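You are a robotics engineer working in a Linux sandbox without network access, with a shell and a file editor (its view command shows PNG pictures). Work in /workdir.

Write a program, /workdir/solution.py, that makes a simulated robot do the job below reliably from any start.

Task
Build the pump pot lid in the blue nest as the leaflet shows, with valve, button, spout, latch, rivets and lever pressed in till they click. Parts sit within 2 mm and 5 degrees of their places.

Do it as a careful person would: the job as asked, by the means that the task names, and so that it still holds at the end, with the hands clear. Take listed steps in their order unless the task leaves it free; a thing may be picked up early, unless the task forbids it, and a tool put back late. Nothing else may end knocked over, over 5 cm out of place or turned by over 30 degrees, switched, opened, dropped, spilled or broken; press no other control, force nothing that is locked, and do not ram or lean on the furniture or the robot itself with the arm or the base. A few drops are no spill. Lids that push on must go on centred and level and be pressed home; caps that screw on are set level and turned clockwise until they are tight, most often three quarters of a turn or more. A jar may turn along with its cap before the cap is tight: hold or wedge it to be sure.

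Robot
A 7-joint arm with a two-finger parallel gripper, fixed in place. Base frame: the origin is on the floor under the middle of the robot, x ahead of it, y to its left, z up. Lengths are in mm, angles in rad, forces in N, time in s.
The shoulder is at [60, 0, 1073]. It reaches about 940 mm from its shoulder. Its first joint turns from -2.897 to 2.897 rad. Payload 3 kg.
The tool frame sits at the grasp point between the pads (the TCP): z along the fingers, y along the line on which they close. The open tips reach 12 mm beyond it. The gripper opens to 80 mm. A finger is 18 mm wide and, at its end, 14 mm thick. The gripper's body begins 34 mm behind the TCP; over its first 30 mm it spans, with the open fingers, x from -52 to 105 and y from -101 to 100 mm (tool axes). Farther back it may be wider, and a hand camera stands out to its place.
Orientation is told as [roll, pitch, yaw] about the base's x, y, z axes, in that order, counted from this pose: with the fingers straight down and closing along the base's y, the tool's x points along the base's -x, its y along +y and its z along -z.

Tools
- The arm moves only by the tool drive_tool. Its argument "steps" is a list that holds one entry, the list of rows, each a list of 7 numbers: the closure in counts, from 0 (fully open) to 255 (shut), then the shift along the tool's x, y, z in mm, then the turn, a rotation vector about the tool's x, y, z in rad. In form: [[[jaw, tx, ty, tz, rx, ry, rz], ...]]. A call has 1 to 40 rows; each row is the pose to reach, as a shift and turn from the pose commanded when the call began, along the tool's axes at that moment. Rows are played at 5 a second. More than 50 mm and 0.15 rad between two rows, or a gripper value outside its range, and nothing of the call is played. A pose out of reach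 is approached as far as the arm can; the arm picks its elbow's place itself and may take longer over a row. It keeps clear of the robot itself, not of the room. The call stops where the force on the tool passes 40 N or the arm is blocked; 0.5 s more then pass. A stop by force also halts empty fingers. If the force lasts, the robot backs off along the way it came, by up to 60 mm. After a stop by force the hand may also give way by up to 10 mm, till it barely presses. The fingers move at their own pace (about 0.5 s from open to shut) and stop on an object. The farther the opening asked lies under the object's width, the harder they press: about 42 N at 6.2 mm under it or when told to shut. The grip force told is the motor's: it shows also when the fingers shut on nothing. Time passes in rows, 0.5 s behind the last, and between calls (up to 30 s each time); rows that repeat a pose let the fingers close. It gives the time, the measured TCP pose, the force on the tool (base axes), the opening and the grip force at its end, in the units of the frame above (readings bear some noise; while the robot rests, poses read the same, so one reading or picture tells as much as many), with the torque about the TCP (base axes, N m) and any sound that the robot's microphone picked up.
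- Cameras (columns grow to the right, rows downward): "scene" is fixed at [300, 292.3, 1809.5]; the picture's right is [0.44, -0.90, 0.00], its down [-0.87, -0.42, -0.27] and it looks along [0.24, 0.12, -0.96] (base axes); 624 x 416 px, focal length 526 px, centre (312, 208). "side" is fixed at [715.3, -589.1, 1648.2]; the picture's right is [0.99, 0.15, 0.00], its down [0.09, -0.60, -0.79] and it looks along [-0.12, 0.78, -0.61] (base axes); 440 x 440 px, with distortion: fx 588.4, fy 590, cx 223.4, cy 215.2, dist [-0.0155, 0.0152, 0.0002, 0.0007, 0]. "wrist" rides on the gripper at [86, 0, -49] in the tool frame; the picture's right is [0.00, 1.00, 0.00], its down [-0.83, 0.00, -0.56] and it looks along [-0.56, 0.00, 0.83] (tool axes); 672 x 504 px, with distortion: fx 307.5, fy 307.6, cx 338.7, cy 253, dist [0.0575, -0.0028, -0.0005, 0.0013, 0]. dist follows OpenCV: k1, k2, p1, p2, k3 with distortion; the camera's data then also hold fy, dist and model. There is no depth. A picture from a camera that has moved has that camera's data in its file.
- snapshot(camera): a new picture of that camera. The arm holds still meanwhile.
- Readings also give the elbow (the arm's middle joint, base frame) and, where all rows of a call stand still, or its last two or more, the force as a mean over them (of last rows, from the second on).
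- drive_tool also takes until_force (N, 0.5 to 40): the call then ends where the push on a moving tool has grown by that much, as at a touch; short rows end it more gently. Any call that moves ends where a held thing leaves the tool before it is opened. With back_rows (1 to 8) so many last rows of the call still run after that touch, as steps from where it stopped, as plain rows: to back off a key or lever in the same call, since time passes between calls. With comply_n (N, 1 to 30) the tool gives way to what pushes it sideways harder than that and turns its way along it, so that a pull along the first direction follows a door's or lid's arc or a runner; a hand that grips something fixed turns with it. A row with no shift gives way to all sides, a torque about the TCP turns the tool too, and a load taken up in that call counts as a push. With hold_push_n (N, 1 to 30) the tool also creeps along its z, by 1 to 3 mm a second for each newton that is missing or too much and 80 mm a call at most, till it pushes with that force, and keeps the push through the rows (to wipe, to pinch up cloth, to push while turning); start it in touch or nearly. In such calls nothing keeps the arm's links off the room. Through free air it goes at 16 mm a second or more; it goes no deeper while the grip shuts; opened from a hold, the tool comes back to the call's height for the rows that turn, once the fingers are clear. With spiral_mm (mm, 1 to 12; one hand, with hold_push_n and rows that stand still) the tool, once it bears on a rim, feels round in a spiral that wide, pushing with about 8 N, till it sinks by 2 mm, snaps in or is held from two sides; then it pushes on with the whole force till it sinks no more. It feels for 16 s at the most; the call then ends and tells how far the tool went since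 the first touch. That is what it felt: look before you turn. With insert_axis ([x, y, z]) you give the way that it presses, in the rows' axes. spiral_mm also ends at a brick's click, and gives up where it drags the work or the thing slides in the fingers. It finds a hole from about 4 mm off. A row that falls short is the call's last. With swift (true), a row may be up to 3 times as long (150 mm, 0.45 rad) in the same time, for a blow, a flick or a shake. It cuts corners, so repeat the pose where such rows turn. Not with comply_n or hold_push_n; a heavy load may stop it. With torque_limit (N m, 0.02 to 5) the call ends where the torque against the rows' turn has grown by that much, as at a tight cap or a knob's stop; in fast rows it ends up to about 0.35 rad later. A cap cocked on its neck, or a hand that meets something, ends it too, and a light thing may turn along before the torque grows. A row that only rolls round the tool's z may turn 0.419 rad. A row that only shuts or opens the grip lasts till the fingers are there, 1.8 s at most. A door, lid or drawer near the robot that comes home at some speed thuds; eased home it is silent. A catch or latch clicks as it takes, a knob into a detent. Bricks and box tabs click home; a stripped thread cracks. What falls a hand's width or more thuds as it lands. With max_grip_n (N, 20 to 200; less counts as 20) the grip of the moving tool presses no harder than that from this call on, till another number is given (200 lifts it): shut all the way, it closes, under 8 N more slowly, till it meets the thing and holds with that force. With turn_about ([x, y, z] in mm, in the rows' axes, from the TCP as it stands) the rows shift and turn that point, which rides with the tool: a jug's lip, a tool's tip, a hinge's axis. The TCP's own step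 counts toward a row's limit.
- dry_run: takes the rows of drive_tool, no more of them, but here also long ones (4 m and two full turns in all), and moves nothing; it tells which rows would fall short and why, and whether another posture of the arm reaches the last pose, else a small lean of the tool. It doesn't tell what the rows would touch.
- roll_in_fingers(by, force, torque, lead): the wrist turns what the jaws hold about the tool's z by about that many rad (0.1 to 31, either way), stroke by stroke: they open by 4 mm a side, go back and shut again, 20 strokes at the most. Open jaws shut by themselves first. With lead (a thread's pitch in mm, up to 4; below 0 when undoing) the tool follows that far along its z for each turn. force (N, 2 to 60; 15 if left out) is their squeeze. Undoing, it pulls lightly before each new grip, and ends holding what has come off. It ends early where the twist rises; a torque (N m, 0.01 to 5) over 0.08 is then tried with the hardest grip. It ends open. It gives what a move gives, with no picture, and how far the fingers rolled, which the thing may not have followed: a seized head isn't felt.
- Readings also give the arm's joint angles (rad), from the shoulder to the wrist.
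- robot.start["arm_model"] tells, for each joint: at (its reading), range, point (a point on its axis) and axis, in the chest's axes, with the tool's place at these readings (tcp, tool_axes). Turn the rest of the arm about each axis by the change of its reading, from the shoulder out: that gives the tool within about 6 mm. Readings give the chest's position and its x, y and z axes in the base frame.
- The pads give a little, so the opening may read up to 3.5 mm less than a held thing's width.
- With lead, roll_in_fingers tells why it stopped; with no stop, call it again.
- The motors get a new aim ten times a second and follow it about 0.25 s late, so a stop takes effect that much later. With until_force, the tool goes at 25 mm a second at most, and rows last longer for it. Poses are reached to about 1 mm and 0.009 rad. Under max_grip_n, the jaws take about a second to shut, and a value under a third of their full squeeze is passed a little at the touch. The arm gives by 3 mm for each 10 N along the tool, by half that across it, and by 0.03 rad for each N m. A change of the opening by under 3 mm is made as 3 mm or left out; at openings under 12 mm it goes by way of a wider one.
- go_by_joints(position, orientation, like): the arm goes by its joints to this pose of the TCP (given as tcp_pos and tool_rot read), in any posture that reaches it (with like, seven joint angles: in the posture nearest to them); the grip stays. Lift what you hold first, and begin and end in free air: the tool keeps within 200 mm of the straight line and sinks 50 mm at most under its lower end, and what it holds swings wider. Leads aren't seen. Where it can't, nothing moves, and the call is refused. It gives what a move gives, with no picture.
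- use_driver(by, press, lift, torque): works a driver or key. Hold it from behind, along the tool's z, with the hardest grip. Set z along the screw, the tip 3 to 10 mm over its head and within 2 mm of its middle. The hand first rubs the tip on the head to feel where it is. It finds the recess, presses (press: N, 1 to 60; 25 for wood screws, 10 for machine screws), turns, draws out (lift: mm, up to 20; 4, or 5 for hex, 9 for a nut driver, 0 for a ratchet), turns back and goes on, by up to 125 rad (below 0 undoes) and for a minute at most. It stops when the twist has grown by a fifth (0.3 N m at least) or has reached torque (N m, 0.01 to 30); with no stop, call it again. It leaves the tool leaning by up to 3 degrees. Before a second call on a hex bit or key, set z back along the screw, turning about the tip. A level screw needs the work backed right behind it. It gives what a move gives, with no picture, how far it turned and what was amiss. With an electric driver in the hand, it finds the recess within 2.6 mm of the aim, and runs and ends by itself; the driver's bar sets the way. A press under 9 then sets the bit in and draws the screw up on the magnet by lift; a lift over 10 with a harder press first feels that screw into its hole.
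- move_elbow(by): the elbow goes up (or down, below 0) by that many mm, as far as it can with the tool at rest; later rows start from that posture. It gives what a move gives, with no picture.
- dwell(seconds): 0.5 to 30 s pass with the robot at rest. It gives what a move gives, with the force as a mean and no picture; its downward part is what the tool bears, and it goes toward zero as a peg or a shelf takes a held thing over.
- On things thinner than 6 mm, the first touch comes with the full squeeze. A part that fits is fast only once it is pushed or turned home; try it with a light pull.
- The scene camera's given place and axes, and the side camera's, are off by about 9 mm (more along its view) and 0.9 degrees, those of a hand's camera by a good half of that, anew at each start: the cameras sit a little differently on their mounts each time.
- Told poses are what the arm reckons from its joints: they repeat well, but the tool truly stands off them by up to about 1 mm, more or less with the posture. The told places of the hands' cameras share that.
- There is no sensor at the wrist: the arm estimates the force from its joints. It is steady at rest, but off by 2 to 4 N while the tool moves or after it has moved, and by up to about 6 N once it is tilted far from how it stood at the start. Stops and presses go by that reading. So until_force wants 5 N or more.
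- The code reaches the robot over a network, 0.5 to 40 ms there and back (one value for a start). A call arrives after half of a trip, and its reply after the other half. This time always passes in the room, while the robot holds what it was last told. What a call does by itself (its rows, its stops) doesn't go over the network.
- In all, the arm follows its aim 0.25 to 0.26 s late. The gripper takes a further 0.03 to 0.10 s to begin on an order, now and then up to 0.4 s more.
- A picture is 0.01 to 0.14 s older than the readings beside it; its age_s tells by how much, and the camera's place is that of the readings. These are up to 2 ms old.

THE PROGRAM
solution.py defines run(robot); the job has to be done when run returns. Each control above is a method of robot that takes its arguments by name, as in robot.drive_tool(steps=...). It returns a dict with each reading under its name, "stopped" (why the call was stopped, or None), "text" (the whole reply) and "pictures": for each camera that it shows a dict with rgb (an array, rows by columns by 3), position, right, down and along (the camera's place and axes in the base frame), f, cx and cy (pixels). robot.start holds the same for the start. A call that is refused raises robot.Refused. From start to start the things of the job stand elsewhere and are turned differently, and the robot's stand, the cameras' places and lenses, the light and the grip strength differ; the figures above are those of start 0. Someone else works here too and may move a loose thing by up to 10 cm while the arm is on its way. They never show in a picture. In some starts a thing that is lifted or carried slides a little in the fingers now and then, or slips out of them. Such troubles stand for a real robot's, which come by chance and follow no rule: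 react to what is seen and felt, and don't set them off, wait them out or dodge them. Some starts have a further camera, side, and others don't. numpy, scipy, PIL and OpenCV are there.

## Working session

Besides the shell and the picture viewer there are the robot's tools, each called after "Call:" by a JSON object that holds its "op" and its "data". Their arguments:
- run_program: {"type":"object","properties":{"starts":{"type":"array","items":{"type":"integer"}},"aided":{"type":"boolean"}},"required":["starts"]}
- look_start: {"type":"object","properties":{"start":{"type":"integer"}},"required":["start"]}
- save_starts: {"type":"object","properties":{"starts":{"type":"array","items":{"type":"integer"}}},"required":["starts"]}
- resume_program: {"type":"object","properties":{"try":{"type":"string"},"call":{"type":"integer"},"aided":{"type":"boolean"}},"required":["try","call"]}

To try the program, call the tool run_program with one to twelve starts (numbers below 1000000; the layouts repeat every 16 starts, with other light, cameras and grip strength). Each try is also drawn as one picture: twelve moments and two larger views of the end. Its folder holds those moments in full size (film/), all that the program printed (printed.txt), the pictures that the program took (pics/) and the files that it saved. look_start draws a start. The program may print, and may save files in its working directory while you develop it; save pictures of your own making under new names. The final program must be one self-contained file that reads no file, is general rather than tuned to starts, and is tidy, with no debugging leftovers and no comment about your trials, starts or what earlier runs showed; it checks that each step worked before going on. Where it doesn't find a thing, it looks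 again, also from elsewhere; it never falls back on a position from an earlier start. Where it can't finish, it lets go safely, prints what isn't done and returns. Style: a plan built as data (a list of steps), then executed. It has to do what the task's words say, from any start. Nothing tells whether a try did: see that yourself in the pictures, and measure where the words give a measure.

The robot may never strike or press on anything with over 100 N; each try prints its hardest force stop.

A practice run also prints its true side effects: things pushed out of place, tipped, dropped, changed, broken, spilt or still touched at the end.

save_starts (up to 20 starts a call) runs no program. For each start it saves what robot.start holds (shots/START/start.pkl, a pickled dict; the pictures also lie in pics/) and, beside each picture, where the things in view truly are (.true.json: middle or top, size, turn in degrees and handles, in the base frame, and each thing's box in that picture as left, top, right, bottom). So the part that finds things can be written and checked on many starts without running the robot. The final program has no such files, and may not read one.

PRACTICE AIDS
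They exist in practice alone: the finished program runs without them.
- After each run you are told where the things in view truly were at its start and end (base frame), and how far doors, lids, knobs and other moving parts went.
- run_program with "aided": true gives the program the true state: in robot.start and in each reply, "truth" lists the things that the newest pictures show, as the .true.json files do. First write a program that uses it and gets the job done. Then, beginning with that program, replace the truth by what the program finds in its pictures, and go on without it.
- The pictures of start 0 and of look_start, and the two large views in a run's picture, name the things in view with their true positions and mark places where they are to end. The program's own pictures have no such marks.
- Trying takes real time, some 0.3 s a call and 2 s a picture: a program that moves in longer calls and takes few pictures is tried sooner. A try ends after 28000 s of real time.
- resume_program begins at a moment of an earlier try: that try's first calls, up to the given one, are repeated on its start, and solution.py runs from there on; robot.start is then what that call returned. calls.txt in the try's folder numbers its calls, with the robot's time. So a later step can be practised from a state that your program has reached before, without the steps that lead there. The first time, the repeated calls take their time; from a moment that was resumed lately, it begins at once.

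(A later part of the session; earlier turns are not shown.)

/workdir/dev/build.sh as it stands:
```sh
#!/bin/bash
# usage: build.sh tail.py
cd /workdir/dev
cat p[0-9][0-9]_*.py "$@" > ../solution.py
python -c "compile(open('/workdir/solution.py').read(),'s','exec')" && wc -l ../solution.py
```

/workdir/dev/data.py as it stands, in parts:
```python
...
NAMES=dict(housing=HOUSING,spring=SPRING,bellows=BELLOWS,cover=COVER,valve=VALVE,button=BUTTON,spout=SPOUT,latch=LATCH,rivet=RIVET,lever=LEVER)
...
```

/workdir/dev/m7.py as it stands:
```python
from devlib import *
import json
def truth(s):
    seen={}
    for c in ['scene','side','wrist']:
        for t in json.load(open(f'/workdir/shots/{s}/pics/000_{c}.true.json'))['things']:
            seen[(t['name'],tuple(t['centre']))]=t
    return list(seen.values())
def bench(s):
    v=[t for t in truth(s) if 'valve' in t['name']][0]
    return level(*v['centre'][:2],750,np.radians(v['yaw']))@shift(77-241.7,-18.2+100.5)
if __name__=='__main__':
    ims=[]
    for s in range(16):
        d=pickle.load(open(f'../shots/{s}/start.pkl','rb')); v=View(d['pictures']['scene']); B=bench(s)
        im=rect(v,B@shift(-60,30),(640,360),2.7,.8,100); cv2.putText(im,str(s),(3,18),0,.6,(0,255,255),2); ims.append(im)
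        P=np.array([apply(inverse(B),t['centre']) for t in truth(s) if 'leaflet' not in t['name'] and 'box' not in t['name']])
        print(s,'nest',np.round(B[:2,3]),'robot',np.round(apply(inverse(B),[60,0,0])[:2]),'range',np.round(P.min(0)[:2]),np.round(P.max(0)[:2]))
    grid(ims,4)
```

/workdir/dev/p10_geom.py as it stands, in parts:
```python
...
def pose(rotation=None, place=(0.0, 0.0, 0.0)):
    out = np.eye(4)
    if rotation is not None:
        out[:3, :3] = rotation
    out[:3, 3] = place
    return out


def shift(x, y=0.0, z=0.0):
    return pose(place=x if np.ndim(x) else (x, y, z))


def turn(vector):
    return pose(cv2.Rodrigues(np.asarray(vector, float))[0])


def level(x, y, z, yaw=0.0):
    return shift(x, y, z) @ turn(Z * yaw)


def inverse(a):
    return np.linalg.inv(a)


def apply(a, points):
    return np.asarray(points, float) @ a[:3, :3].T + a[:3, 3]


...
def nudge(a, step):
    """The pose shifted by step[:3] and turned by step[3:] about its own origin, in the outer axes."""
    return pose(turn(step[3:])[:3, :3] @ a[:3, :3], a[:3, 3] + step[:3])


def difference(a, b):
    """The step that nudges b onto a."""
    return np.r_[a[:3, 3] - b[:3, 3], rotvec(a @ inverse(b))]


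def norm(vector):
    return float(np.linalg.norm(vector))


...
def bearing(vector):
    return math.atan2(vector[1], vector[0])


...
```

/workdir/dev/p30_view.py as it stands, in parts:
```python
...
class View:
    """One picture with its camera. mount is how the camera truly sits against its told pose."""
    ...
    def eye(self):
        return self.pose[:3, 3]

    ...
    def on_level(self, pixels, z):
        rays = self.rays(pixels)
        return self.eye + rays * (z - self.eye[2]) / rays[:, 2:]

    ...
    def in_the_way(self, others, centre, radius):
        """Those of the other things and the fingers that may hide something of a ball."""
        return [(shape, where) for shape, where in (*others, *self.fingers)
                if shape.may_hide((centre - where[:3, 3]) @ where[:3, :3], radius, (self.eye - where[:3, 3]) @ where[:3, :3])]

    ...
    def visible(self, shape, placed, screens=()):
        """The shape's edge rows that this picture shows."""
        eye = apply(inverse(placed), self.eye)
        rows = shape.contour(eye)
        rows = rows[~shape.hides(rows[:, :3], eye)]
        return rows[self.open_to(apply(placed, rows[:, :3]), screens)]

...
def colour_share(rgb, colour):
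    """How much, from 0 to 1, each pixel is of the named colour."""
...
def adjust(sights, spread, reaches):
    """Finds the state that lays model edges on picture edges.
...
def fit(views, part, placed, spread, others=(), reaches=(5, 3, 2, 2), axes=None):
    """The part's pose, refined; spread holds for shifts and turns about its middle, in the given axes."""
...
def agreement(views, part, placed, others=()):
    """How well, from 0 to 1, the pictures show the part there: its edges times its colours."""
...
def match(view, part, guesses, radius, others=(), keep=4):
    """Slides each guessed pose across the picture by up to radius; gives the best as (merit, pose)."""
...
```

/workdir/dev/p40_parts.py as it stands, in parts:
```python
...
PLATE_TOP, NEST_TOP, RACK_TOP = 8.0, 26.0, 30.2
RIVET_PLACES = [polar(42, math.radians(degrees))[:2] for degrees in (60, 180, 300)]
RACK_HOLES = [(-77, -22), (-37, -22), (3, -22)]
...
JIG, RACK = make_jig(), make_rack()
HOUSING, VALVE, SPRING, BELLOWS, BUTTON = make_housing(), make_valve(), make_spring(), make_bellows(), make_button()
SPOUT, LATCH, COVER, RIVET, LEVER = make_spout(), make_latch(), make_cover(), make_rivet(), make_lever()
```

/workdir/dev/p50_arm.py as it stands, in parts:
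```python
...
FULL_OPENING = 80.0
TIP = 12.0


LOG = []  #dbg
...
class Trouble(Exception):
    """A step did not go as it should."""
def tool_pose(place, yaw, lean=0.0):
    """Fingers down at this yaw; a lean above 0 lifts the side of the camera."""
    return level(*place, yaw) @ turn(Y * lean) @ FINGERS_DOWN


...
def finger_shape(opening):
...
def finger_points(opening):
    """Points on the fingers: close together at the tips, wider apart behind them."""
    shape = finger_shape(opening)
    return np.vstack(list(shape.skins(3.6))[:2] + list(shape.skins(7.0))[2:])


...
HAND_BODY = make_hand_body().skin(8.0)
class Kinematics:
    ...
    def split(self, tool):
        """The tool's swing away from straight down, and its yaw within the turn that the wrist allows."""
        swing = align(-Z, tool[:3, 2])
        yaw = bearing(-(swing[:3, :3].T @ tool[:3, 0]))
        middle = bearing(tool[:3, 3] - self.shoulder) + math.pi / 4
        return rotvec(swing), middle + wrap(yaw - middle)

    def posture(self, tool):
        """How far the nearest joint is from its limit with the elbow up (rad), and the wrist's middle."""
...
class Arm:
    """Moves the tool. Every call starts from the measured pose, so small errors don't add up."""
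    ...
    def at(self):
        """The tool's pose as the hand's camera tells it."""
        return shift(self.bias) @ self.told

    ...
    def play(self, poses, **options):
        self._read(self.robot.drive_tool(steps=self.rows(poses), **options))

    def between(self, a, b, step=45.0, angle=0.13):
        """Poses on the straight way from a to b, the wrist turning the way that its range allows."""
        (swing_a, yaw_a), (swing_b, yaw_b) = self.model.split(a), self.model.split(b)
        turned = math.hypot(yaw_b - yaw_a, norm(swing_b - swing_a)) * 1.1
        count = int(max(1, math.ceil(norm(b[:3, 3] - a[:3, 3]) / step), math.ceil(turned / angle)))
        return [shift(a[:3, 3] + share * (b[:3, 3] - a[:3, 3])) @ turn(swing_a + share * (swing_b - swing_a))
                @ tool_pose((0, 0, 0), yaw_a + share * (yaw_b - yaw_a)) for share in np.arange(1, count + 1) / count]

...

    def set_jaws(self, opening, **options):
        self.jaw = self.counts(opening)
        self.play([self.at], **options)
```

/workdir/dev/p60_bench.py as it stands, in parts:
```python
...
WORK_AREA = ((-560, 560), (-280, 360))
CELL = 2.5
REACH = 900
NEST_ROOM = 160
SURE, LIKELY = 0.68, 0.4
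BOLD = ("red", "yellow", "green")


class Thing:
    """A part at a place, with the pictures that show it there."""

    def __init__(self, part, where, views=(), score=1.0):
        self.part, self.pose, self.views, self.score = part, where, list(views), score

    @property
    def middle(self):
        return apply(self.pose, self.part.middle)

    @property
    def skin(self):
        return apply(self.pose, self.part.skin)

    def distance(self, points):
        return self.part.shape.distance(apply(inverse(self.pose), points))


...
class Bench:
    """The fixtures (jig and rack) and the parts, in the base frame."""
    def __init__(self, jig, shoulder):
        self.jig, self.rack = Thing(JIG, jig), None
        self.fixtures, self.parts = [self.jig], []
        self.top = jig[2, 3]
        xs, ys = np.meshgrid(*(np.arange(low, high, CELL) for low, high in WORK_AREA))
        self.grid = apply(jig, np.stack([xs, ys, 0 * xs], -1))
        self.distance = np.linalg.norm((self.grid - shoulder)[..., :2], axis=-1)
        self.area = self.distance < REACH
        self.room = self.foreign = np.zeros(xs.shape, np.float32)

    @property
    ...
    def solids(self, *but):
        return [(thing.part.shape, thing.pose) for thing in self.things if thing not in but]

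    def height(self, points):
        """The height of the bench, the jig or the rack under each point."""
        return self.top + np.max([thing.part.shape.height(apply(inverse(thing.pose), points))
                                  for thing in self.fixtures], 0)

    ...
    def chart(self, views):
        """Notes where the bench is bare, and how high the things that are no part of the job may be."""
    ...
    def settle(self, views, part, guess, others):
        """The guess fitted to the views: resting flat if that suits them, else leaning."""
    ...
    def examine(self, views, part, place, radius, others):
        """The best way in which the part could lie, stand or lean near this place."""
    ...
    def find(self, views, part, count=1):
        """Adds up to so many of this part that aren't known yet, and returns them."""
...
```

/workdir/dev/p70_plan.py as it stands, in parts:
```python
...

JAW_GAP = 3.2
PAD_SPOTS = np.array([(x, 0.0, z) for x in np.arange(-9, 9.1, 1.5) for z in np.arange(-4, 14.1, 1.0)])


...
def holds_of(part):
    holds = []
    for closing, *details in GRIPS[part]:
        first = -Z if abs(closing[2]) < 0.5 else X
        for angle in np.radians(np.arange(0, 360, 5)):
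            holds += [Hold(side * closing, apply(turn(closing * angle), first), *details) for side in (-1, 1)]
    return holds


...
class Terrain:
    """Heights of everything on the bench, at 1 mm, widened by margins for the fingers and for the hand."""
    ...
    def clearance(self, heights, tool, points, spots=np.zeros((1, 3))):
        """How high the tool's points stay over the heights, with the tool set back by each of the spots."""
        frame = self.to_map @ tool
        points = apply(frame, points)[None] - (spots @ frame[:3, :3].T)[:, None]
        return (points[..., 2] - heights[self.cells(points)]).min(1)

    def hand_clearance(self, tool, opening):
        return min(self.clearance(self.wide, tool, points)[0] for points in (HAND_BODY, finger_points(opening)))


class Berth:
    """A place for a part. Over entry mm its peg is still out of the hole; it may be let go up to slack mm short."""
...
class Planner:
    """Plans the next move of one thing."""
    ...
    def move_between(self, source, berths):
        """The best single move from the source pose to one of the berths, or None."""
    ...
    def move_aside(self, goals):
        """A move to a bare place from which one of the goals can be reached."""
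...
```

```bash
cd /workdir/dev; export OMP_NUM_THREADS=1; cat > p80_scout.py <<'E'


# ---------------------------------------------------------------------------
# Going about over the bench and looking at it
# ---------------------------------------------------------------------------

CAMERA = shift(86, 0, -49) @ turn(Y * -math.radians(34)) @ turn(Z * math.pi / 2)
BENCH_HEIGHT = 750.0
HEADROOM = 20.0

# Place in the jig's frame, distance, the tool's yaw from the arm's heading, and its lean.
NEST_VIEWS = [((0, -20, 15), 230, yaw, lean) for yaw, lean in ((-1.5, 0.55), (0.0, 0.0), (1.5, 0.0), (3.0, 0.6))]
BENCH_VIEWS = [((-200, -10, 0), 340, 3.0, 0.6), ((220, -10, 0), 340, 3.0, 0.6),
               ((250, -40, 0), 340, 0.0, 0.5), ((-280, -20, 0), 340, 0.0, 0.5)]


def find_jig(view):
    """The jig's pose from a fixed camera's picture, or None."""
    blue = cv2.GaussianBlur(colour_share(view.rgb, "blue"), (0, 0), 1) > 0.5
    _, _, sizes, centres = cv2.connectedComponentsWithStats(blue.astype(np.uint8))
    best, most = None, 0.6
    for size, place in zip(sizes[1:, 4], view.on_level(centres, BENCH_HEIGHT + NEST_TOP)[1:]):
        if 1500 < size * (norm(place - view.eye) / view.focal[0]) ** 2 < 9000:
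            guesses = [level(*place[:2], BENCH_HEIGHT, yaw) for yaw in np.arange(72) * math.tau / 72]
            for _, guess in match(view, JIG, guesses, 20, keep=2):
                where = fit([view], JIG, guess, (20, 20, 1, 0.002, 0.002, 0.2), reaches=(3, 2, 2))
                score = agreement([view], JIG, where)
                if score > most:
                    best, most = level(*where[:3, 3], bearing(where[:3, 0])), score
    return best


SHOTS = [0]  #dbg
def say(*a):  #dbg
    print(*[np.round(x, 2) if isinstance(x, (np.ndarray, float)) else x for x in a])  #dbg
def keep(view, tag, items):  #dbg
    pickle.dump(dict(picture=view.picture, pose=view.pose, tool=view.tool, opening=view.opening, items=[(p.name, w) for p, w in items]), open(f"v{view.number:03d}{tag}.pkl", "wb"))  #dbg
import pickle  #dbg
np.set_printoptions(suppress=True, linewidth=200)  #dbg
class Scout:
    """Moves the hand through free air and keeps the knowledge of the bench up to date."""

    def __init__(self, robot):
        self.robot, self.arm = robot, Arm(robot)
        self.mount, self.bench, self.views = np.eye(4), None, []
        self.load, self.held = None, None

    def snap(self):
        self.arm.rest()
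        picture = self.robot.snapshot(camera="wrist")["pictures"]["wrist"]
        view = View(picture, self.mount)
        view.tool = view.told @ inverse(CAMERA)
        view.fingers = [(finger_shape(round(self.arm.opening)), view.tool)]
        self.arm.bias = view.tool[:3, 3] - self.arm.told[:3, 3]
        view.picture, view.opening, view.number = picture, self.arm.opening, SHOTS[0]; SHOTS[0] += 1  #dbg
        return view

    def travel(self, goal, opening=None):
        """Goes up, across and down to the goal, as low as the things on the way allow."""
        arm, terrain = self.arm, Terrain(self.bench, self.bench.things)
        outline = [HAND_BODY, finger_points(round(arm.opening)), finger_points(round(opening or arm.opening))]
        if self.load is not None:
            outline.append(apply(self.held, self.load.skin))
        height = max(where[2, 3] + HEADROOM - terrain.clearance(terrain.wide, where, np.vstack(outline))[0]
                     for where in [arm.at, *arm.between(arm.at, goal, 12.0, 0.08)])
        up, over = (shift(0, 0, max(0.0, height - where[2, 3])) @ where for where in (arm.at, goal))
        if up[2, 3] > arm.at[2, 3] + 3:
            arm.move(up)
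        if not arm.move(over, opening=opening) or over[2, 3] > goal[2, 3] and not arm.move(goal, until_force=12):
            raise Trouble("the hand was held up on its way")

    def viewpoint(self, place, distance, yaw, lean):
        """A tool pose near this yaw and lean from which the camera has the place in its middle."""
        terrain = Terrain(self.bench, self.bench.things)
        heading = bearing(place - self.arm.model.shoulder)
        choices = itertools.product(heading + np.arange(-1.8, 3.4, 0.3), (0.6, 0.45, 0.3, 0.15, 0.0, -0.15), (0, 25, 50, 90))
        for choice in sorted(choices, key=lambda c: abs(c[0] - yaw) + 3 * abs(c[1] - lean) + c[2] / 40):
            tool = tool_pose((0, 0, 0), *choice[:2])
            tool = shift(place - apply(tool @ CAMERA, Z * (distance + choice[2]))) @ tool
            if terrain.hand_clearance(tool, round(self.arm.opening)) > HEADROOM and self.arm.model.posture(tool)[0] > 0.25:
                return tool
        raise Trouble("there is no place to look from")

    def look(self, place, distance, lean, yaw=None, opening=None):
        self.travel(self.viewpoint(place, distance, self.arm.yaw if yaw is None else yaw, lean), opening)
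        return self.snap()

    def tour(self, stations):
        views = []
        for spot, distance, yaw, lean in stations:
            place = apply(self.bench.jig.pose, spot)
            views.append(self.look(place, distance, lean, bearing(place - self.arm.model.shoulder) + yaw, FULL_OPENING))
        return views

    def locate_jig(self):
        """Finds the jig with the fixed camera, swinging the arm aside if it is in the way."""
        picture, home = self.robot.start["pictures"]["scene"], self.arm.at
        for swing in (-0.7, 0.7, None):
            jig = find_jig(View(picture))
            if jig is not None:
                self.bench = Bench(jig, self.arm.model.shoulder)
                return
            if swing is not None:
                self.arm.move(shift(self.arm.model.shoulder) @ turn(Z * swing) @ shift(-self.arm.model.shoulder) @ home)
                picture = self.robot.snapshot(camera="scene")["pictures"]["scene"]
        raise Trouble("the jig isn't to be seen")

    def refine_mount(self, views, reaches):
        """Fits the camera's mount and the fixtures' places together."""
        fixtures = self.bench.fixtures

        def unpack(state):
            poses = [nudge(thing.pose, np.r_[x, y, state[6], 0, 0, yaw])
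                     for thing, (x, y, yaw) in zip(fixtures, state[7:].reshape(-1, 3))]
            return self.mount @ nudge(np.eye(4), state[:6]), poses

        def sights(state):
            mount, poses = unpack(state)
            return [(view, view.told @ mount, thing.part.shape, where, view.fingers)
                    for view in views for thing, where in zip(fixtures, poses)]

        self.mount, poses = unpack(adjust(sights, [6, 6, 6, 0.01, 0.01, 0.01, 10] + [10, 10, 0.05] * len(fixtures), reaches))
        for thing, where in zip(fixtures, poses):
            thing.pose = where
        for view in views:
            view.pose = view.told @ self.mount
        self.bench.lay_grid()

    def calibrate(self):
        """Learns how the camera truly sits on the hand, from pictures of the jig taken all round it."""
        views, jig = self.tour(NEST_VIEWS), self.bench.jig
        slopes, places = [np.c_[np.zeros((3, 3)), 0.1 * np.eye(3)]], [np.zeros(3)]
        for view in views:
            for _, guess in match(view, JIG, [jig.pose], 35, keep=1):
                seen = fit([view], JIG, guess, (10, 10, 10, 0.01, 0.01, 0.05), reaches=(6, 4, 2, 2))
                slopes.append(np.c_[np.eye(3), -view.told[:3, :3]])
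                places.append(seen[:3, 3])
        if len(places) < 4:
            raise Trouble("the jig isn't where the fixed camera showed it")
        solution = np.linalg.lstsq(np.vstack(slopes), np.concatenate(places), rcond=None)[0]
        self.mount, jig.pose = shift(solution[3:]), level(*solution[:3], bearing(seen[:3, 0]))
        self.refine_mount(views, (5, 3, 2))
        if agreement(views, JIG, jig.pose) < LIKELY:
            raise Trouble("the pictures of the jig don't agree")
        self.views = views

    def survey(self, parts):
        """Finds the rack and these parts."""
        bench = self.bench
        self.views += self.tour(BENCH_VIEWS)
        bench.chart(self.views)
        for rack in bench.find(self.views, RACK):
            bench.fix(rack)
            bench.rack = rack
            rack.pose = level(*rack.pose[:2, 3], bench.top, bearing(rack.pose[:3, 0]))
            self.views.append(self.look(rack.middle, 200, 0.3))
        self.refine_mount(self.views, (4, 3, 2, 2))
        for part in SEARCH_ORDER:
            bench.find(self.views, part, parts.count(part))
        bench.chart(self.views)
        say("mount", self.mount[:3, 3], "top", bench.top, " ".join(f"{t.part.name[:3]}{t.score:.2f}" for t in bench.things))  #dbg

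    def inspect(self, thing):
        """Measures a loose thing from two sides; False if it isn't there any more."""
        bench, part = self.bench, thing.part
        views = [self.look(thing.middle, 150 + part.radius, lean) for lean in (0.6, 0.0)]
        others = bench.solids(thing)
        seen = bench.settle(views, part, thing.pose, others)
        if seen.score < SURE:
            other = bench.examine(views, part, thing.middle, 0.5 * part.radius + 5, others)
            seen = other if other is not None and other.score > seen.score else seen
        say("inspect", part.name, seen.score, difference(seen.pose, thing.pose))  #dbg
        for view in views: keep(view, "inspect", [(part, seen.pose)])  #dbg
        thing.pose, thing.score, thing.views = seen.pose, seen.score, views
        return seen.score >= LIKELY

    def search(self, part, near):
        """Looks for the part round a place, and then all over the bench."""
        bench = self.bench
        for stations in ([(apply(inverse(bench.jig.pose), near), 300, yaw, 0.45) for yaw in (0.0, 1.5)], BENCH_VIEWS, NEST_VIEWS):
            for thing in bench.find(self.tour(stations), part):
                if self.inspect(thing):
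                    return thing
                bench.parts.remove(thing)
        raise Trouble(f"the {part.name} isn't to be found")
E
cat > p85_worker.py <<'E'


# ---------------------------------------------------------------------------
# Handling the parts
# ---------------------------------------------------------------------------

HOVER = 50.0
TOUCH = 8.0
PRESS = 34.0
SOFT_GRIP, FIRM_GRIP = 20, 200

# The rack's holes: the part's pose in the rack's frame, and the length of its peg.
SOCKETS = {
    RIVET: [(level(*hole, RACK_TOP), 14.1) for hole in RACK_HOLES],
    LATCH: [(level(17, 20, RACK_TOP, yaw), 27.0) for yaw in (0, math.pi)],
    SPOUT: [(level(71, -12, RACK_TOP), 24.8)],
}


def raised(where, height):
    return shift(0, 0, height) @ where


class Worker(Scout):
    def sockets(self, thing):
        """The free holes of the rack in which this thing can stand."""
        rack = self.bench.rack
        berths = [Berth(rack.pose @ where, rack, peg, peg - 8) for where, peg in SOCKETS.get(thing.part, ()) if rack]
        return [berth for berth in berths
                if all(norm(other.pose[:3, 3] - berth.pose[:3, 3]) > 12 for other in self.bench.parts)]

    def take(self, thing, move):
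        arm, part = self.arm, thing.part
        self.travel(raised(move.source @ move.tool, HOVER), move.hold.opening)
        view, others = self.snap(), self.bench.solids(thing)
        source = move.source
        if len(view.visible(part.shape, source, view.in_the_way(others, thing.middle, part.radius))) > 20:
            source = fit([view], part, source, (0.5, 0.5, 0.3, 0.005, 0.005, 0.02), others, (4, 3, 2))
            score = agreement([view], part, source, others)
            say(" hover", score, difference(source, move.source))  #dbg
            keep(view, "hover", [(part, source)])  #dbg
            if score < 0.6 * thing.score:
                raise Trouble(f"the {part.name} isn't where it was")
        grip = source @ move.tool
        if not (arm.move(raised(grip, 8), until_force=TOUCH + 2) and arm.move(grip, until_force=TOUCH)):
            if arm.at[2, 3] > grip[2, 3] + 1.5:
                raise Trouble(f"the fingers met something at the {part.name}")
        arm.set_jaws(0, max_grip_n=SOFT_GRIP if part in (SPRING, BELLOWS) else FIRM_GRIP)
        say(" grip", arm.opening, move.hold.width, difference(arm.at, grip), arm.force)  #dbg
        if not max(0.8, move.hold.width - 7) < arm.opening < move.hold.width + 2:
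            arm.set_jaws(move.hold.opening)
            raise Trouble(f"the fingers didn't get the {part.name}")
        self.bench.parts.remove(thing)
        self.load = part
        self.held = shift(apply(inverse(arm.at), grip[:3, 3]) * (1, 0, 1)) @ inverse(move.tool)
        self.width = arm.opening
        arm.move(raised(arm.at, 30), until_force=20)

    def see_load(self, view):
        """Measures how the part sits in the fingers."""
        part, guess = self.load, view.tool @ self.held
        if self.arm.opening < 0.5 * self.width:
            raise Trouble(f"the {part.name} slipped out")
        fits = [fit([view], part, guess, spread, (), reaches, view.tool) for spread, reaches in
                (((0.5, 0.3, 0.5, 0.01, 0.04, 0.01), (4, 3, 2)), ((3, 0.3, 3, 0.02, 0.2, 0.02), (14, 9, 5, 3, 2)))]
        scores = [agreement([view], part, where) - handicap for where, handicap in zip(fits, (0.0, 0.06))]
        self.held = inverse(view.tool) @ fits[np.argmax(scores)]
        say(" load", np.array(scores), *[difference(inverse(view.tool) @ f, inverse(view.tool) @ guess) for f in fits])  #dbg

    def aim(self, move):
        """The part's goal, measured from here."""
        view, base = self.snap(), move.berth.base
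        self.see_load(view)
        load = view.tool @ self.held
        if base is None:
            return move.target
        others = [*self.bench.solids(base), (self.load.shape, load)]
        seen = fit([view], base.part, base.pose, (0.6, 0.6, 0.3, 0.003, 0.003, 0.008), others, (4, 3, 2))
        say(" base", agreement([view], base.part, seen, others), difference(seen, base.pose))  #dbg
        keep(view, "aim", [(self.load, load), (base.part, seen)])  #dbg
        return seen @ inverse(base.pose) @ move.target

    def deliver(self, move, press):
        arm, berth = self.arm, move.berth

        def tool_at(height):
            return raised(target, height) @ inverse(self.held)

        def height():
            return (arm.at @ self.held)[2, 3] - target[2, 3]

        target = move.target
        self.travel(tool_at(berth.entry + 16))
        target = self.aim(move)
        arm.move(tool_at(berth.entry + 4), until_force=TOUCH)
        say(" over", difference(arm.at, tool_at(berth.entry + 4)), arm.force)  #dbg
        arm.move(tool_at(move.short - 2 * (move.short == 0)), step=4, until_force=TOUCH)
        say(" down", height(), arm.stopped, arm.force, LOG[-1][-1])  #dbg
        if press and move.short == 0 and arm.at[2, 2] < -0.95:
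            arm.move(raised(arm.at, -height() - 9), step=2, until_force=PRESS - 8)
            say(" press", height(), arm.stopped, arm.force, LOG[-1][-1])  #dbg
        arm.ease()
        say(" eased", height(), arm.force)  #dbg
        thing = Thing(self.load, target)
        self.bench.parts.append(thing)
        self.load = None
        arm.set_jaws(move.hold.opening)
        arm.move(raised(arm.at, 35))
        return thing

    def push_home(self, thing):
        """Presses on the part's top with the shut fingers."""
        arm = self.arm
        top = thing.middle * (1, 1, 0) + Z * (thing.skin[:, 2].max() + TIP)
        terrain = Terrain(self.bench, [other for other in self.bench.things if other is not thing])
        heading = bearing(top - arm.model.shoulder)
        tools = [tool_pose(top, yaw) for yaw in heading + np.arange(-1.5, 3.0, 0.1)]
        tool = max(tools, key=lambda tool: min(terrain.clearance(terrain.easy, tool, finger_points(0))[0], 4)
                   - 0.1 * abs(arm.model.split(tool)[1] - arm.yaw))
        self.travel(raised(tool, 20), 0)
        arm.move(raised(tool, -2), until_force=TOUCH)
        say(" touch", arm.at[2, 3] - top[2], arm.stopped, arm.force, LOG[-1][-1])  #dbg
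        arm.move(raised(tool, -12), step=2, until_force=PRESS - 4)
        say(" push", arm.at[2, 3] - top[2], arm.stopped, arm.force, LOG[-1][-1])  #dbg
        arm.ease()
        say(" eased", arm.at[2, 3] - top[2], arm.force)  #dbg
        arm.move(raised(tool, 30))

    def build(self, step):
        bench = self.bench
        base = next(thing for thing in bench.fixtures if thing.part is step.base)
        seat = Berth(base.pose @ step.seat, base, step.entry, step.slack)
        thing = min((thing for thing in bench.parts if thing.part is step.part), key=lambda t: norm(t.middle - base.middle), default=None)
        thing = thing or self.search(step.part, base.middle)
        for _ in range(4):
            if not self.inspect(thing):
                bench.parts.remove(thing)
                thing = self.search(step.part, thing.middle)
            planner = Planner(bench, self.arm, thing)
            sockets = self.sockets(thing)
            move = planner.best_move([seat], sockets)
            if move is None:
                raise Trouble(f"there is no way to take the {step.part.name}")
            say(" move", move.cost, "w", move.hold.width, "lean", *[math.degrees(math.acos(min(1, -(w @ move.tool)[2, 2]))) * np.sign(-(w @ move.tool)[2, 0] * -1) for w in (move.source, move.target)], "short", move.short, move.berth is seat)  #dbg
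            self.take(thing, move)
            clicks = self.arm.clicks
            thing = self.deliver(move, step.clicks and move.berth is seat)
            if move.berth is seat:
                if step.clicks and self.arm.clicks == clicks:
                    self.push_home(thing)
                views = [self.look(thing.middle, 140 + step.part.radius, lean) for lean in (0.0, 0.6)]
                others = bench.solids(thing)
                seen = fit(views, step.part, thing.pose, (2, 2, 3, 0.05, 0.05, 0.05), others)
                say(" SEATED", step.part.name, agreement(views, step.part, seen, others), difference(inverse(base.pose) @ seen, step.seat))  #dbg
                for view in views: keep(view, "seated", [(step.part, seen)])  #dbg
                thing.pose = level(*seen[:2, 3], seat.pose[2, 3], bearing((seen if not step.part.round else seat.pose)[:3, 0]))
                bench.fix(thing)
                return
E
cat > p90_main.py <<'E'


# ---------------------------------------------------------------------------
# The plan
# ---------------------------------------------------------------------------

@dataclasses.dataclass
class Step:
    """A part, what it goes on and where; how far it goes in, how short it may be let go, and whether it clicks."""
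    part: Part
    base: Part
    seat: np.ndarray
    entry: float
    slack: float
    clicks: bool


PLAN = [
    Step(HOUSING, JIG, shift(0, 0, PLATE_TOP), 18, 0, False),
    Step(VALVE, HOUSING, shift(0, 0, 28), 10, 0, True),
    Step(SPRING, HOUSING, shift(0, 0, 20), 21, 2, False),
    Step(BELLOWS, HOUSING, shift(0, 0, 20), 33, 2, False),
    Step(BUTTON, HOUSING, shift(0, 0, 60), 7, 0, True),
    Step(LATCH, HOUSING, shift(0, 58.45, 48), 27, 15, True),
    Step(SPOUT, HOUSING, shift(0, -81, 38), 24.8, 6, True),
    Step(COVER, HOUSING, shift(0, 0, 50.5), 24, 0, False),
    *(Step(RIVET, COVER, shift(*place, 10), 14.1, 6, True) for place in RIVET_PLACES),
    Step(LEVER, COVER, shift(42, 0, 10), 9, 0, True),
]


def run(robot):
    worker, to_do = Worker(robot), list(PLAN)
    try:
        worker.locate_jig()
        worker.calibrate()
        worker.survey([step.part for step in PLAN])
        while to_do:
            worker.build(to_do[0])
            del to_do[0]
    except (Trouble, robot.Refused) as trouble:
        print(f"Stopped: {trouble}. Not built in: {', '.join(step.part.name for step in to_do)}.")
    finally:  #dbg
        open("log.txt", "w").write("\n".join(" ".join(map(str, row)) for row in LOG))  #dbg
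E
python - <<'E'
import re
def sub(f,a,b,n=1):
    s=open(f).read(); assert a in s,(f,a); open(f,'w').write(s.replace(a,b,n))
sub('p60_bench.py','''        self.top = jig[2, 3]
        xs, ys = np.meshgrid(*(np.arange(low, high, CELL) for low, high in WORK_AREA))
        self.grid = apply(jig, np.stack([xs, ys, 0 * xs], -1))
        self.distance = np.linalg.norm((self.grid - shoulder)[..., :2], axis=-1)
        self.area = self.distance < REACH
        self.room = self.foreign = np.zeros(xs.shape, np.float32)
''','''        self.shoulder = shoulder
        xs, ys = np.meshgrid(*(np.arange(low, high, CELL) for low, high in WORK_AREA))
        self.flat = np.stack([xs, ys, 0 * xs], -1)
        self.lay_grid()
        self.area = self.distance < REACH
        self.room = np.zeros(xs.shape, np.float32)
        self.foreign = np.clip(1.5 * (ys - LEAFLET_FOOT), 55, 300).astype(np.float32)

    def lay_grid(self):
        self.top = self.jig.pose[2, 3]
        self.grid = apply(self.jig.pose, self.flat)
        self.distance = np.linalg.norm((self.grid - self.shoulder)[..., :2], axis=-1)

    def fix(self, thing):
        self.parts.remove(thing)
        self.fixtures.append(thing)
''')
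sub('p60_bench.py','NEST_ROOM = 160\n','NEST_ROOM = 160\nLEAFLET_FOOT = 180\nSEARCH_ORDER = (COVER, HOUSING, BELLOWS, BUTTON, LATCH, LEVER, VALVE, SPRING, SPOUT, RIVET)\n')
sub('p60_bench.py','''        return self.top + np.max([thing.part.shape.height(apply(inverse(thing.pose), points))
                                  for thing in self.fixtures], 0)''','''        tops = [thing.part.shape.height(apply(inverse(thing.pose), points)) for thing in self.fixtures]
        return np.max([np.where(top > 0, top + thing.pose[2, 3], self.top) for top, thing in zip(tops, self.fixtures)], 0)''')
sub('p50_arm.py','''    def set_jaws(self, opening, **options):''','''    def rest(self):
        self.play([self.at])

    def ease(self):
        """Backs off until the tool barely presses."""
        if self.force[2] > 5:
            self.play([shift(0, 0, GIVE * (self.force[2] - 3)) @ self.at])

    def set_jaws(self, opening, **options):''')
sub('p50_arm.py','TIP = 12.0\n','TIP = 12.0\nGIVE = 0.3\n')
sub('p70_plan.py','''    return holds
''','''    return [hold for hold in holds if len(hold.spots)]
''')
s=open('p70_plan.py').read()
s+='''
    def best_move(self, seats, sockets):
        """Straight to a seat if that is easy; else by way of the rack or of a bare place."""
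        direct = self.move_between(self.thing.pose, seats)
        if direct is not None and direct.cost < EASY:
            return direct
        return self.move_between(self.thing.pose, sockets) or direct or self.move_aside(seats + sockets)
'''
s=s.replace('JAW_GAP = 3.2\n','JAW_GAP = 3.2\nEASY = 2.0\n')
open('p70_plan.py','w').write(s)
E
cat > s1.py <<'E'
# offline planning of the whole sequence
from data import *
from multiprocessing import Pool
class R:
    def __init__(s,k): s.start=pickle.load(open(f'/workdir/shots/{k}/start.pkl','rb'))
def setup(s):
    mount,jig,rack=pickle.load(open(f'cal{s}.pkl','rb')); jig=level(*jig[:3,3],bearing(jig[:3,0])); rack=level(*rack[:3,3],bearing(rack[:3,0]))
    found,room,foreign=pickle.load(open(f'found{s}.pkl','rb'))
    w=Worker(R(s)); b=w.bench=Bench(jig,w.arm.model.shoulder); b.rack=Thing(RACK,rack); b.fixtures.append(b.rack); b.room,b.foreign=room,foreign
    b.parts=[Thing(NAMES[n],p) for n,p in found]
    return w,b
def lean(T): return round(math.degrees(math.acos(min(1,-T[2,2])))*(1 if T[2,0]>0 else -1))
def one(s):
    w,b=setup(s); txt=[]; t=time.time()
    for step in PLAN:
        base=next((x for x in b.fixtures if x.part is step.base),None)
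        th=min((x for x in b.parts if x.part is step.part),key=lambda x:norm(x.middle-b.jig.middle),default=None)
        if th is None or base is None: txt.append('NO '+step.part.name); continue
        seat=Berth(base.pose@step.seat,base,step.entry,step.slack); out=step.part.name[:3]
        for k in range(4):
            m=Planner(b,w.arm,th).best_move([seat],w.sockets(th))
            if m is None: out+=' FAIL'; th.pose=seat.pose; break
            out+=f" {'' if m.berth is seat else 'R' if m.berth.base else 'A'}{m.cost:.1f}"
            l=[lean(x@m.tool) for x in(m.source,m.target)]
            if max(map(abs,l))>5: out+=f'({l[0]},{l[1]})'
            if m.short>.5: out+=f's{m.short:.0f}'
            th.pose=m.target
            if m.berth is seat: break
        txt.append(out); b.fix(th)
    return ' | '.join(txt)+f' {time.time()-t:.0f}s'
if __name__=='__main__':
    S=[int(a) for a in sys.argv[1:]] or range(16)
    for s,r in zip(S,Pool(2).imap(one,S)): print(s,r,flush=True)
E
timeout 550 python s1.py 0 1 3 5
```

```text
0 hou 0.1 | val 0.2 | spr 0.0 | bel 0.5 | but 0.0 | lat A1.2(6,5) R3.3(45,-45)s7 0.5 | spo A1.1 R3.2(-30,60)s6 0.6s1 | cov 0.1 | riv A0.7(20,20) R3.5(-25,65)s6 0.5 | riv A0.1 R3.5(-25,65)s6 0.5 | riv R4.2(50,-40)s6 0.5 | lev 0.2 118s
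1 hou 0.4(-15,-15) | val 0.2 | spr 0.0 | bel 0.5 | but 0.2(10,10) | lat FAIL | spo A0.3(10,10) R3.7(-30,60)s16 0.6s1 | cov 0.2 | riv FAIL | riv A0.2 R3.8(45,-45)s6 0.5 | riv A0.9 R3.8(45,-45)s6 0.5 | lev 0.3 85s
3 hou 0.1 | val 0.3 | spr 0.0 | bel 0.5 | but 0.1 | lat FAIL | spo R3.7(-25,65)s17 0.6s1 | cov 0.1 | riv A3.9(35,35) R3.7(45,-45)s6 0.5 | riv A1.1(10,10) R3.7(45,-45)s6 0.5 | riv 3.2(25,-65)s6 | lev 0.4 79s
5 hou 0.1 | val 0.2 | spr 0.0 | bel 0.6 | but 0.1 | lat A0.3 R3.3(45,-45)s7 0.5 | spo A0.3(10,10) R2.6(-25,65)s5 0.6s1 | cov 0.1 | riv A1.4(20,20)s1 R3.5(-25,65)s6 0.5 | riv R3.5(-25,65)s6 0.5 | riv R3.5(-25,65)s6 0.5 | lev 0.2 89s
```

```bash
cd /workdir/dev; ./build.sh
```

```text
1690 ../solution.py
```

Call:
{"op": "run_program", "data": {"starts": [5], "aided": true}}

```text
start 5: the program ran to its end; ended at 470 s after 346 calls; force stops 1, the hardest at 40 N; side effects: none; picture: runs/008_start5/film.png
truly, at the start (base frame, mm): black lid housing middle [313.0, 623.0, 779.0], turned 45.0 degrees; large steel spring middle [160.0, 668.0, 766.0], turned 106.0 degrees; white pump bellows middle [254.0, 766.0, 770.0], turned 103.0 degrees; blue lid cover middle [718.0, 382.0, 764.0], turned 114.0 degrees; green air valve middle [564.0, 317.0, 781.0], turned -45.0 degrees; grey pump button middle [468.0, 613.0, 764.0], turned 117.0 degrees; chrome spout middle [366.0, 420.0, 761.0], turned 133.0 degrees; red thumb latch middle [557.0, 174.0, 757.0], turned -64.0 degrees; white push rivet middle [632.0, 603.0, 756.0], turned -47.0 degrees; white push rivet middle [643.0, 114.0, 756.0], turned 63.0 degrees; white push rivet middle [746.0, 222.0, 756.0], turned 122.0 degrees; yellow lock lever middle [594.0, 285.0, 783.0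], turned -45.0 degrees
truly, at the end (base frame, mm): black lid housing middle [497.0, 482.0, 791.0], turned -45.0 degrees; large steel spring middle [506.0, 491.0, 796.0], turned 121.0 degrees; white pump bellows middle [507.0, 491.0, 800.0], turned 80.0 degrees; blue lid cover middle [718.0, 382.0, 764.0], turned 114.0 degrees; green air valve middle [506.0, 492.0, 792.0], turned -90.0 degrees; grey pump button middle [507.0, 491.0, 828.0], turned 133.0 degrees; chrome spout middle [649.0, 212.0, 791.0], turned -54.0 degrees; red thumb latch middle [621.0, 243.0, 784.0], turned 130.0 degrees; white push rivet middle [632.0, 603.0, 756.0], turned -47.0 degrees; white push rivet middle [643.0, 114.0, 756.0], turned 63.0 degrees; white push rivet middle [746.0, 222.0, 756.0], turned 122.0 degrees; yellow lock lever middle [594.0, 285.0, 783.0], turned -45.0 degrees
  0.   -0.01]
 grip 23.2 23.2 [-0.2   0.15 -0.04  0.01 -0.   -0.  ] [ 0.6  0.1 -0.9]
 load [0.35 0.64] [-0.16  0.12  1.1  -0.    0.01  0.  ] [ 0.21 -0.04  2.95 -0.   -0.05  0.01]
 over [0.3  0.53 0.28 0.01 0.   0.  ] [0.2 1.  0.6]
 down 1.74 False [ 0.  -1.7  5.9] ['stops so far: 1, the hardest at 40 N']
 eased 1.82 [-0.2  0.   3. ]
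inspect latch 0.82 [-1.    0.32  0.17  0.   -0.    0.02]
 move 3.2 w 23.2 lean 45.01 -45.0 short 4.74 False
 hover 0.62 [ 0.    0.1  -0.04  0.    0.   -0.01]
 grip 23.2 23.2 [-0.   -0.39 -0.19  0.   -0.    0.  ] [ 3.2  0.1 -0.1]
 load [0.77 0.78] [ 0.36  0.16  0.09 -0.   -0.01  0.  ] [-0.56  0.17  1.69 -0.   -0.05 -0.  ]
 base 0.77 [-0.26 -0.45  0.22  0.   -0.   -0.  ]
 over [ 0.65 -0.27 -0.21 -0.   -0.   -0.  ] [-0.7  2.6  0.9]
 down 26.66 True [-1.   1.8  2.6] ['stops so far: 1, the hardest at 40 N', "stopped in row 4: the force on the tool changed by as much as was asked; the commanded pose now lies on the row's line, as far along as the tool got"]
 eased 26.66 [-1.   1.8  2.6]
inspect spout 0.74 [-0.16  0.15 -0.21  0.   -0.   -0.02]
 move 0.29 w 33 lean 9.86 10.0 short 0.0 False
 hover 0.73 [-0.17 -0.3   0.04  0.    0.    0.02]
 grip 32.4 33 [-0.03  0.05 -0.06  0.   -0.    0.  ] [0.9 1.9 2.7]
 load [0.18 0.12] [ 0.21 -0.06  0.37 -0.    0.    0.  ] [ 1.43 -0.11  0.23  0.   -0.01 -0.  ]
 over [-0.57  0.31 -0.25 -0.   -0.    0.  ] [ 2.2 -0.1  0. ]
 down 0.34 False [1.2 1.1 2.8] ['stops so far: 1, the hardest at 40 N']
 eased 0.34 [1.2 1.1 2.8]
inspect spout 0.8 [ 0.02  1.02 -0.15  0.   -0.    0.  ]
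 move 2.64 w 33 lean -25.24 65.0 short 4.71 False
 hover 0.74 [-0.1   0.    0.01  0.   -0.   -0.  ]
 grip 32.0 33 [ 0.38  0.08  0.76  0.    0.   -0.01] [-1.2  2.2  1. ]
 load [0.46 0.67] [ 0.2  -0.    0.22  0.   -0.01 -0.  ] [-5.9   0.01  8.97 -0.01  0.16  0.01]
 base 0.82 [ 0.4  -0.4  -0.04  0.    0.   -0.  ]
 over [ 0.02 -0.52 -0.6   0.    0.   -0.  ] [1.2 0.6 0.8]
 down 14.84 True [-1.   1.7  3.3] ['stops so far: 1, the hardest at 40 N', "stopped in row 6: the force on the tool changed by as much as was asked; the commanded pose now lies on the row's line, as far along as the tool got"]
 eased 14.84 [-1.   1.7  3.3]
inspect spout 0.44 [ 1.04 10.35 23.6   0.05  1.72 -1.26]
 move 2.4 w 22 lean 49.92 -40.0 short 5.98 False
 hover 0.5 [ 0.    0.    0.   -0.    0.   -0.01]
 grip 7.6 22 [-0.22 -0.24  0.41 -0.   -0.01  0.  ] [0.2 0.8 2.2]
Stopped: the fingers didn't get the spout. Not built in: spout, cover, rivet, rivet, rivet, lever.
```

```bash
cd /workdir/runs/008_start5; head -52 printed.txt | cut -c1-220; grep -n -i -E "click|sound|hear|thud" log.txt | cut -c1-250
```

```text
mount [  2.69   5.76 -11.07] top 750.03 jig1.00 rac0.86 cov0.74 hou0.67 bel0.72 but0.76 lat0.80 lev0.75 val0.68 spr0.81 spo0.87 riv0.86 riv0.85 riv0.83
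inspect housing 0.72 [ 0.07  0.06 -0.49  0.    0.   -0.  ]
 move 0.05 w 3.0 lean 0.2 0.0 short 0.0 True
 hover 0.78 [-0.25 -0.1   0.48  0.    0.    0.  ]
 grip 2.8 3.0 [-0.58  0.05  0.15  0.    0.    0.01] [ 1.7 -0.2  0.1]
 load [0.74 0.68] [-0.12  0.22 -0.34 -0.    0.01  0.01] [-0.12  0.21 -0.35 -0.    0.01  0.01]
 base 0.71 [ 0.14 -0.04  0.01  0.   -0.   -0.  ]
 over [-0.68  0.4  -0.24  0.   -0.   -0.01] [0.3 0.  0.7]
 down 4.13 True [0.  0.2 0.8] ["stopped in row 6: the force on the tool changed by as much as was asked; the commanded pose now lies on the row's line, as far along as the tool got"]
 eased 4.13 [0.  0.2 0.8]
 SEATED housing 0.69 [ 0.87  0.33  3.89 -0.01 -0.   -0.  ]
inspect valve 0.74 [ 0.42  0.09 -0.18  0.01 -0.02 -0.  ]
 move 0.23 w 18 lean -1.2 0.0 short 0.0 True
 hover 0.68 [-0.24  0.04 -0.01 -0.    0.   -0.  ]
 grip 16.8 18 [ 0.13 -0.34  0.17  0.   -0.    0.  ] [1.1 0.6 0.6]
 load [0.28 0.22] [-0.13  0.09 -0.41  0.   -0.    0.  ] [ 0.47  0.1  -0.84  0.    0.01 -0.  ]
 base 0.2 [-0.17 -0.63  0.35 -0.    0.    0.  ]
 over [ 0.4   0.37 -0.08  0.   -0.   -0.  ] [ 0.8 -0.6  0. ]
 down 5.22 True [ 0.5 -0.5  2.7] ["stopped in row 4: the force on the tool changed by as much as was asked; the commanded pose now lies on the row's line, as far along as the tool got"]
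 press 3.52 False [-4.9 -7.1 26.3] ['heard: snap']
 eased 3.52 [-0.5 -2.  12.6]
 touch 4.27 True [0.6 0.9 1.6] ['stops so far: 1, the hardest at 40 N', 'stopped in row 1: the force on the tool passed its limit at 40 N (the readings are from after the stop); the commanded pose is now the measured one
 push 4.27 True [-1.2 -0.2  3.6] ['stops so far: 1, the hardest at 40 N', "stopped in row 9: the force on the tool changed by as much as was asked; the commanded pose now lies on the row's line, as far along as the tool 
 eased 4.27 [-1.2 -0.2  3.6]
 SEATED valve 0.56 [ 0.22  0.77  4.07  0.01 -0.01  1.05]
inspect spring 0.62 [ 1.19 -0.37 -0.03  0.   -0.02 -0.  ]
 move 0.03 w 33 lean -0.27 0.0 short 0.0 True
 hover 0.63 [ 0.34  0.07 -0.25 -0.   -0.    0.  ]
 grip 32.4 33 [ 0.05 -0.67 -0.84  0.   -0.    0.01] [1.  0.  0.6]
 load [0.67 0.64] [-0.23  0.11 -0.66  0.    0.01 -0.  ] [ 0.04  0.12 -1.12  0.01  0.01 -0.  ]
 base 0.3 [-0.14  0.01  0.69 -0.    0.    0.02]
 over [-0.2   0.36  0.69  0.   -0.   -0.  ] [1.8 0.6 1.8]
 down 0.89 False [-1.1 -1.7  6. ] ['stops so far: 1, the hardest at 40 N']
 eased 0.89 [ 0.9 -1.3  3.3]
 SEATED spring 0.48 [ 0.78  1.53  0.41  0.05  0.03 -2.08]
inspect bellows 0.82 [ 0.44 -0.73 -0.1  -0.01 -0.01 -0.02]
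 move 0.59 w 56 lean -5.18 -5.0 short 0.0 True
 hover 0.78 [-0.3  -0.    0.27 -0.   -0.   -0.  ]
 grip 55.6 56 [ 0.18 -0.45  0.58 -0.   -0.   -0.  ] [0.5 0.3 0.5]
 load [0.42 0.44] [ 0.47  0.26 -0.21 -0.    0.01  0.  ] [-0.01  0.26  0.17 -0.   -0.02  0.  ]
 base 0.43 [ 0.16  0.18  1.47 -0.    0.01  0.01]
 over [-0.04  0.2  -0.83 -0.    0.   -0.  ] [ 0.6  0.3 -0.7]
 down 1.18 True [ 1.7 -0.1  2. ] ['stops so far: 1, the hardest at 40 N', "stopped in row 10: the force on the tool changed by as much as was asked; the commanded pose now lies on the row's line, as far along as the tool
 eased 1.18 [ 1.7 -0.1  2. ]
 SEATED bellows 0.73 [ 0.82  2.33  2.12  0.01 -0.03  1.06]
inspect button 0.67 [ 0.5  -0.35 -0.57 -0.01  0.01 -0.01]
 move 0.04 w 50 lean 4.77 5.0 short 0.0 True
 hover 0.71 [ 0.11 -0.04  0.37  0.   -0.    0.  ]
 grip 49.2 50 [-0.22 -0.67 -0.48  0.   -0.   -0.  ] [0.7 0.1 0.9]
 load [0.53 0.47] [ 0.45  0.04 -0.09  0.01  0.01  0.  ] [ 0.6   0.06 -0.18  0.01  0.01  0.  ]
 base 0.49 [ 0.67 -0.61  1.61 -0.    0.    0.  ]
 over [ 0.35 -0.68 -0.3  -0.    0.   -0.  ] [ 1.2  0.1 -0.7]
59:115.8 [506.9 491.4 803.7] [-4.9, -7.1, 26.3] 16.8 ['heard: snap']
135:231.5 [508.5 490.4 834. ] [-1.3, -2.8, 19.3] 49.2 ['heard: snap', 'stops so far: 1, the hardest at 40 N']
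185:312.7 [622.3 242.1 819.6] [0.0, 1.4, 0.2] 29.2 ['mean force: [-0.11, 1.52, 0.3]', 'heard: thud', 'stops so far: 1, the hardest at 40 N']
```

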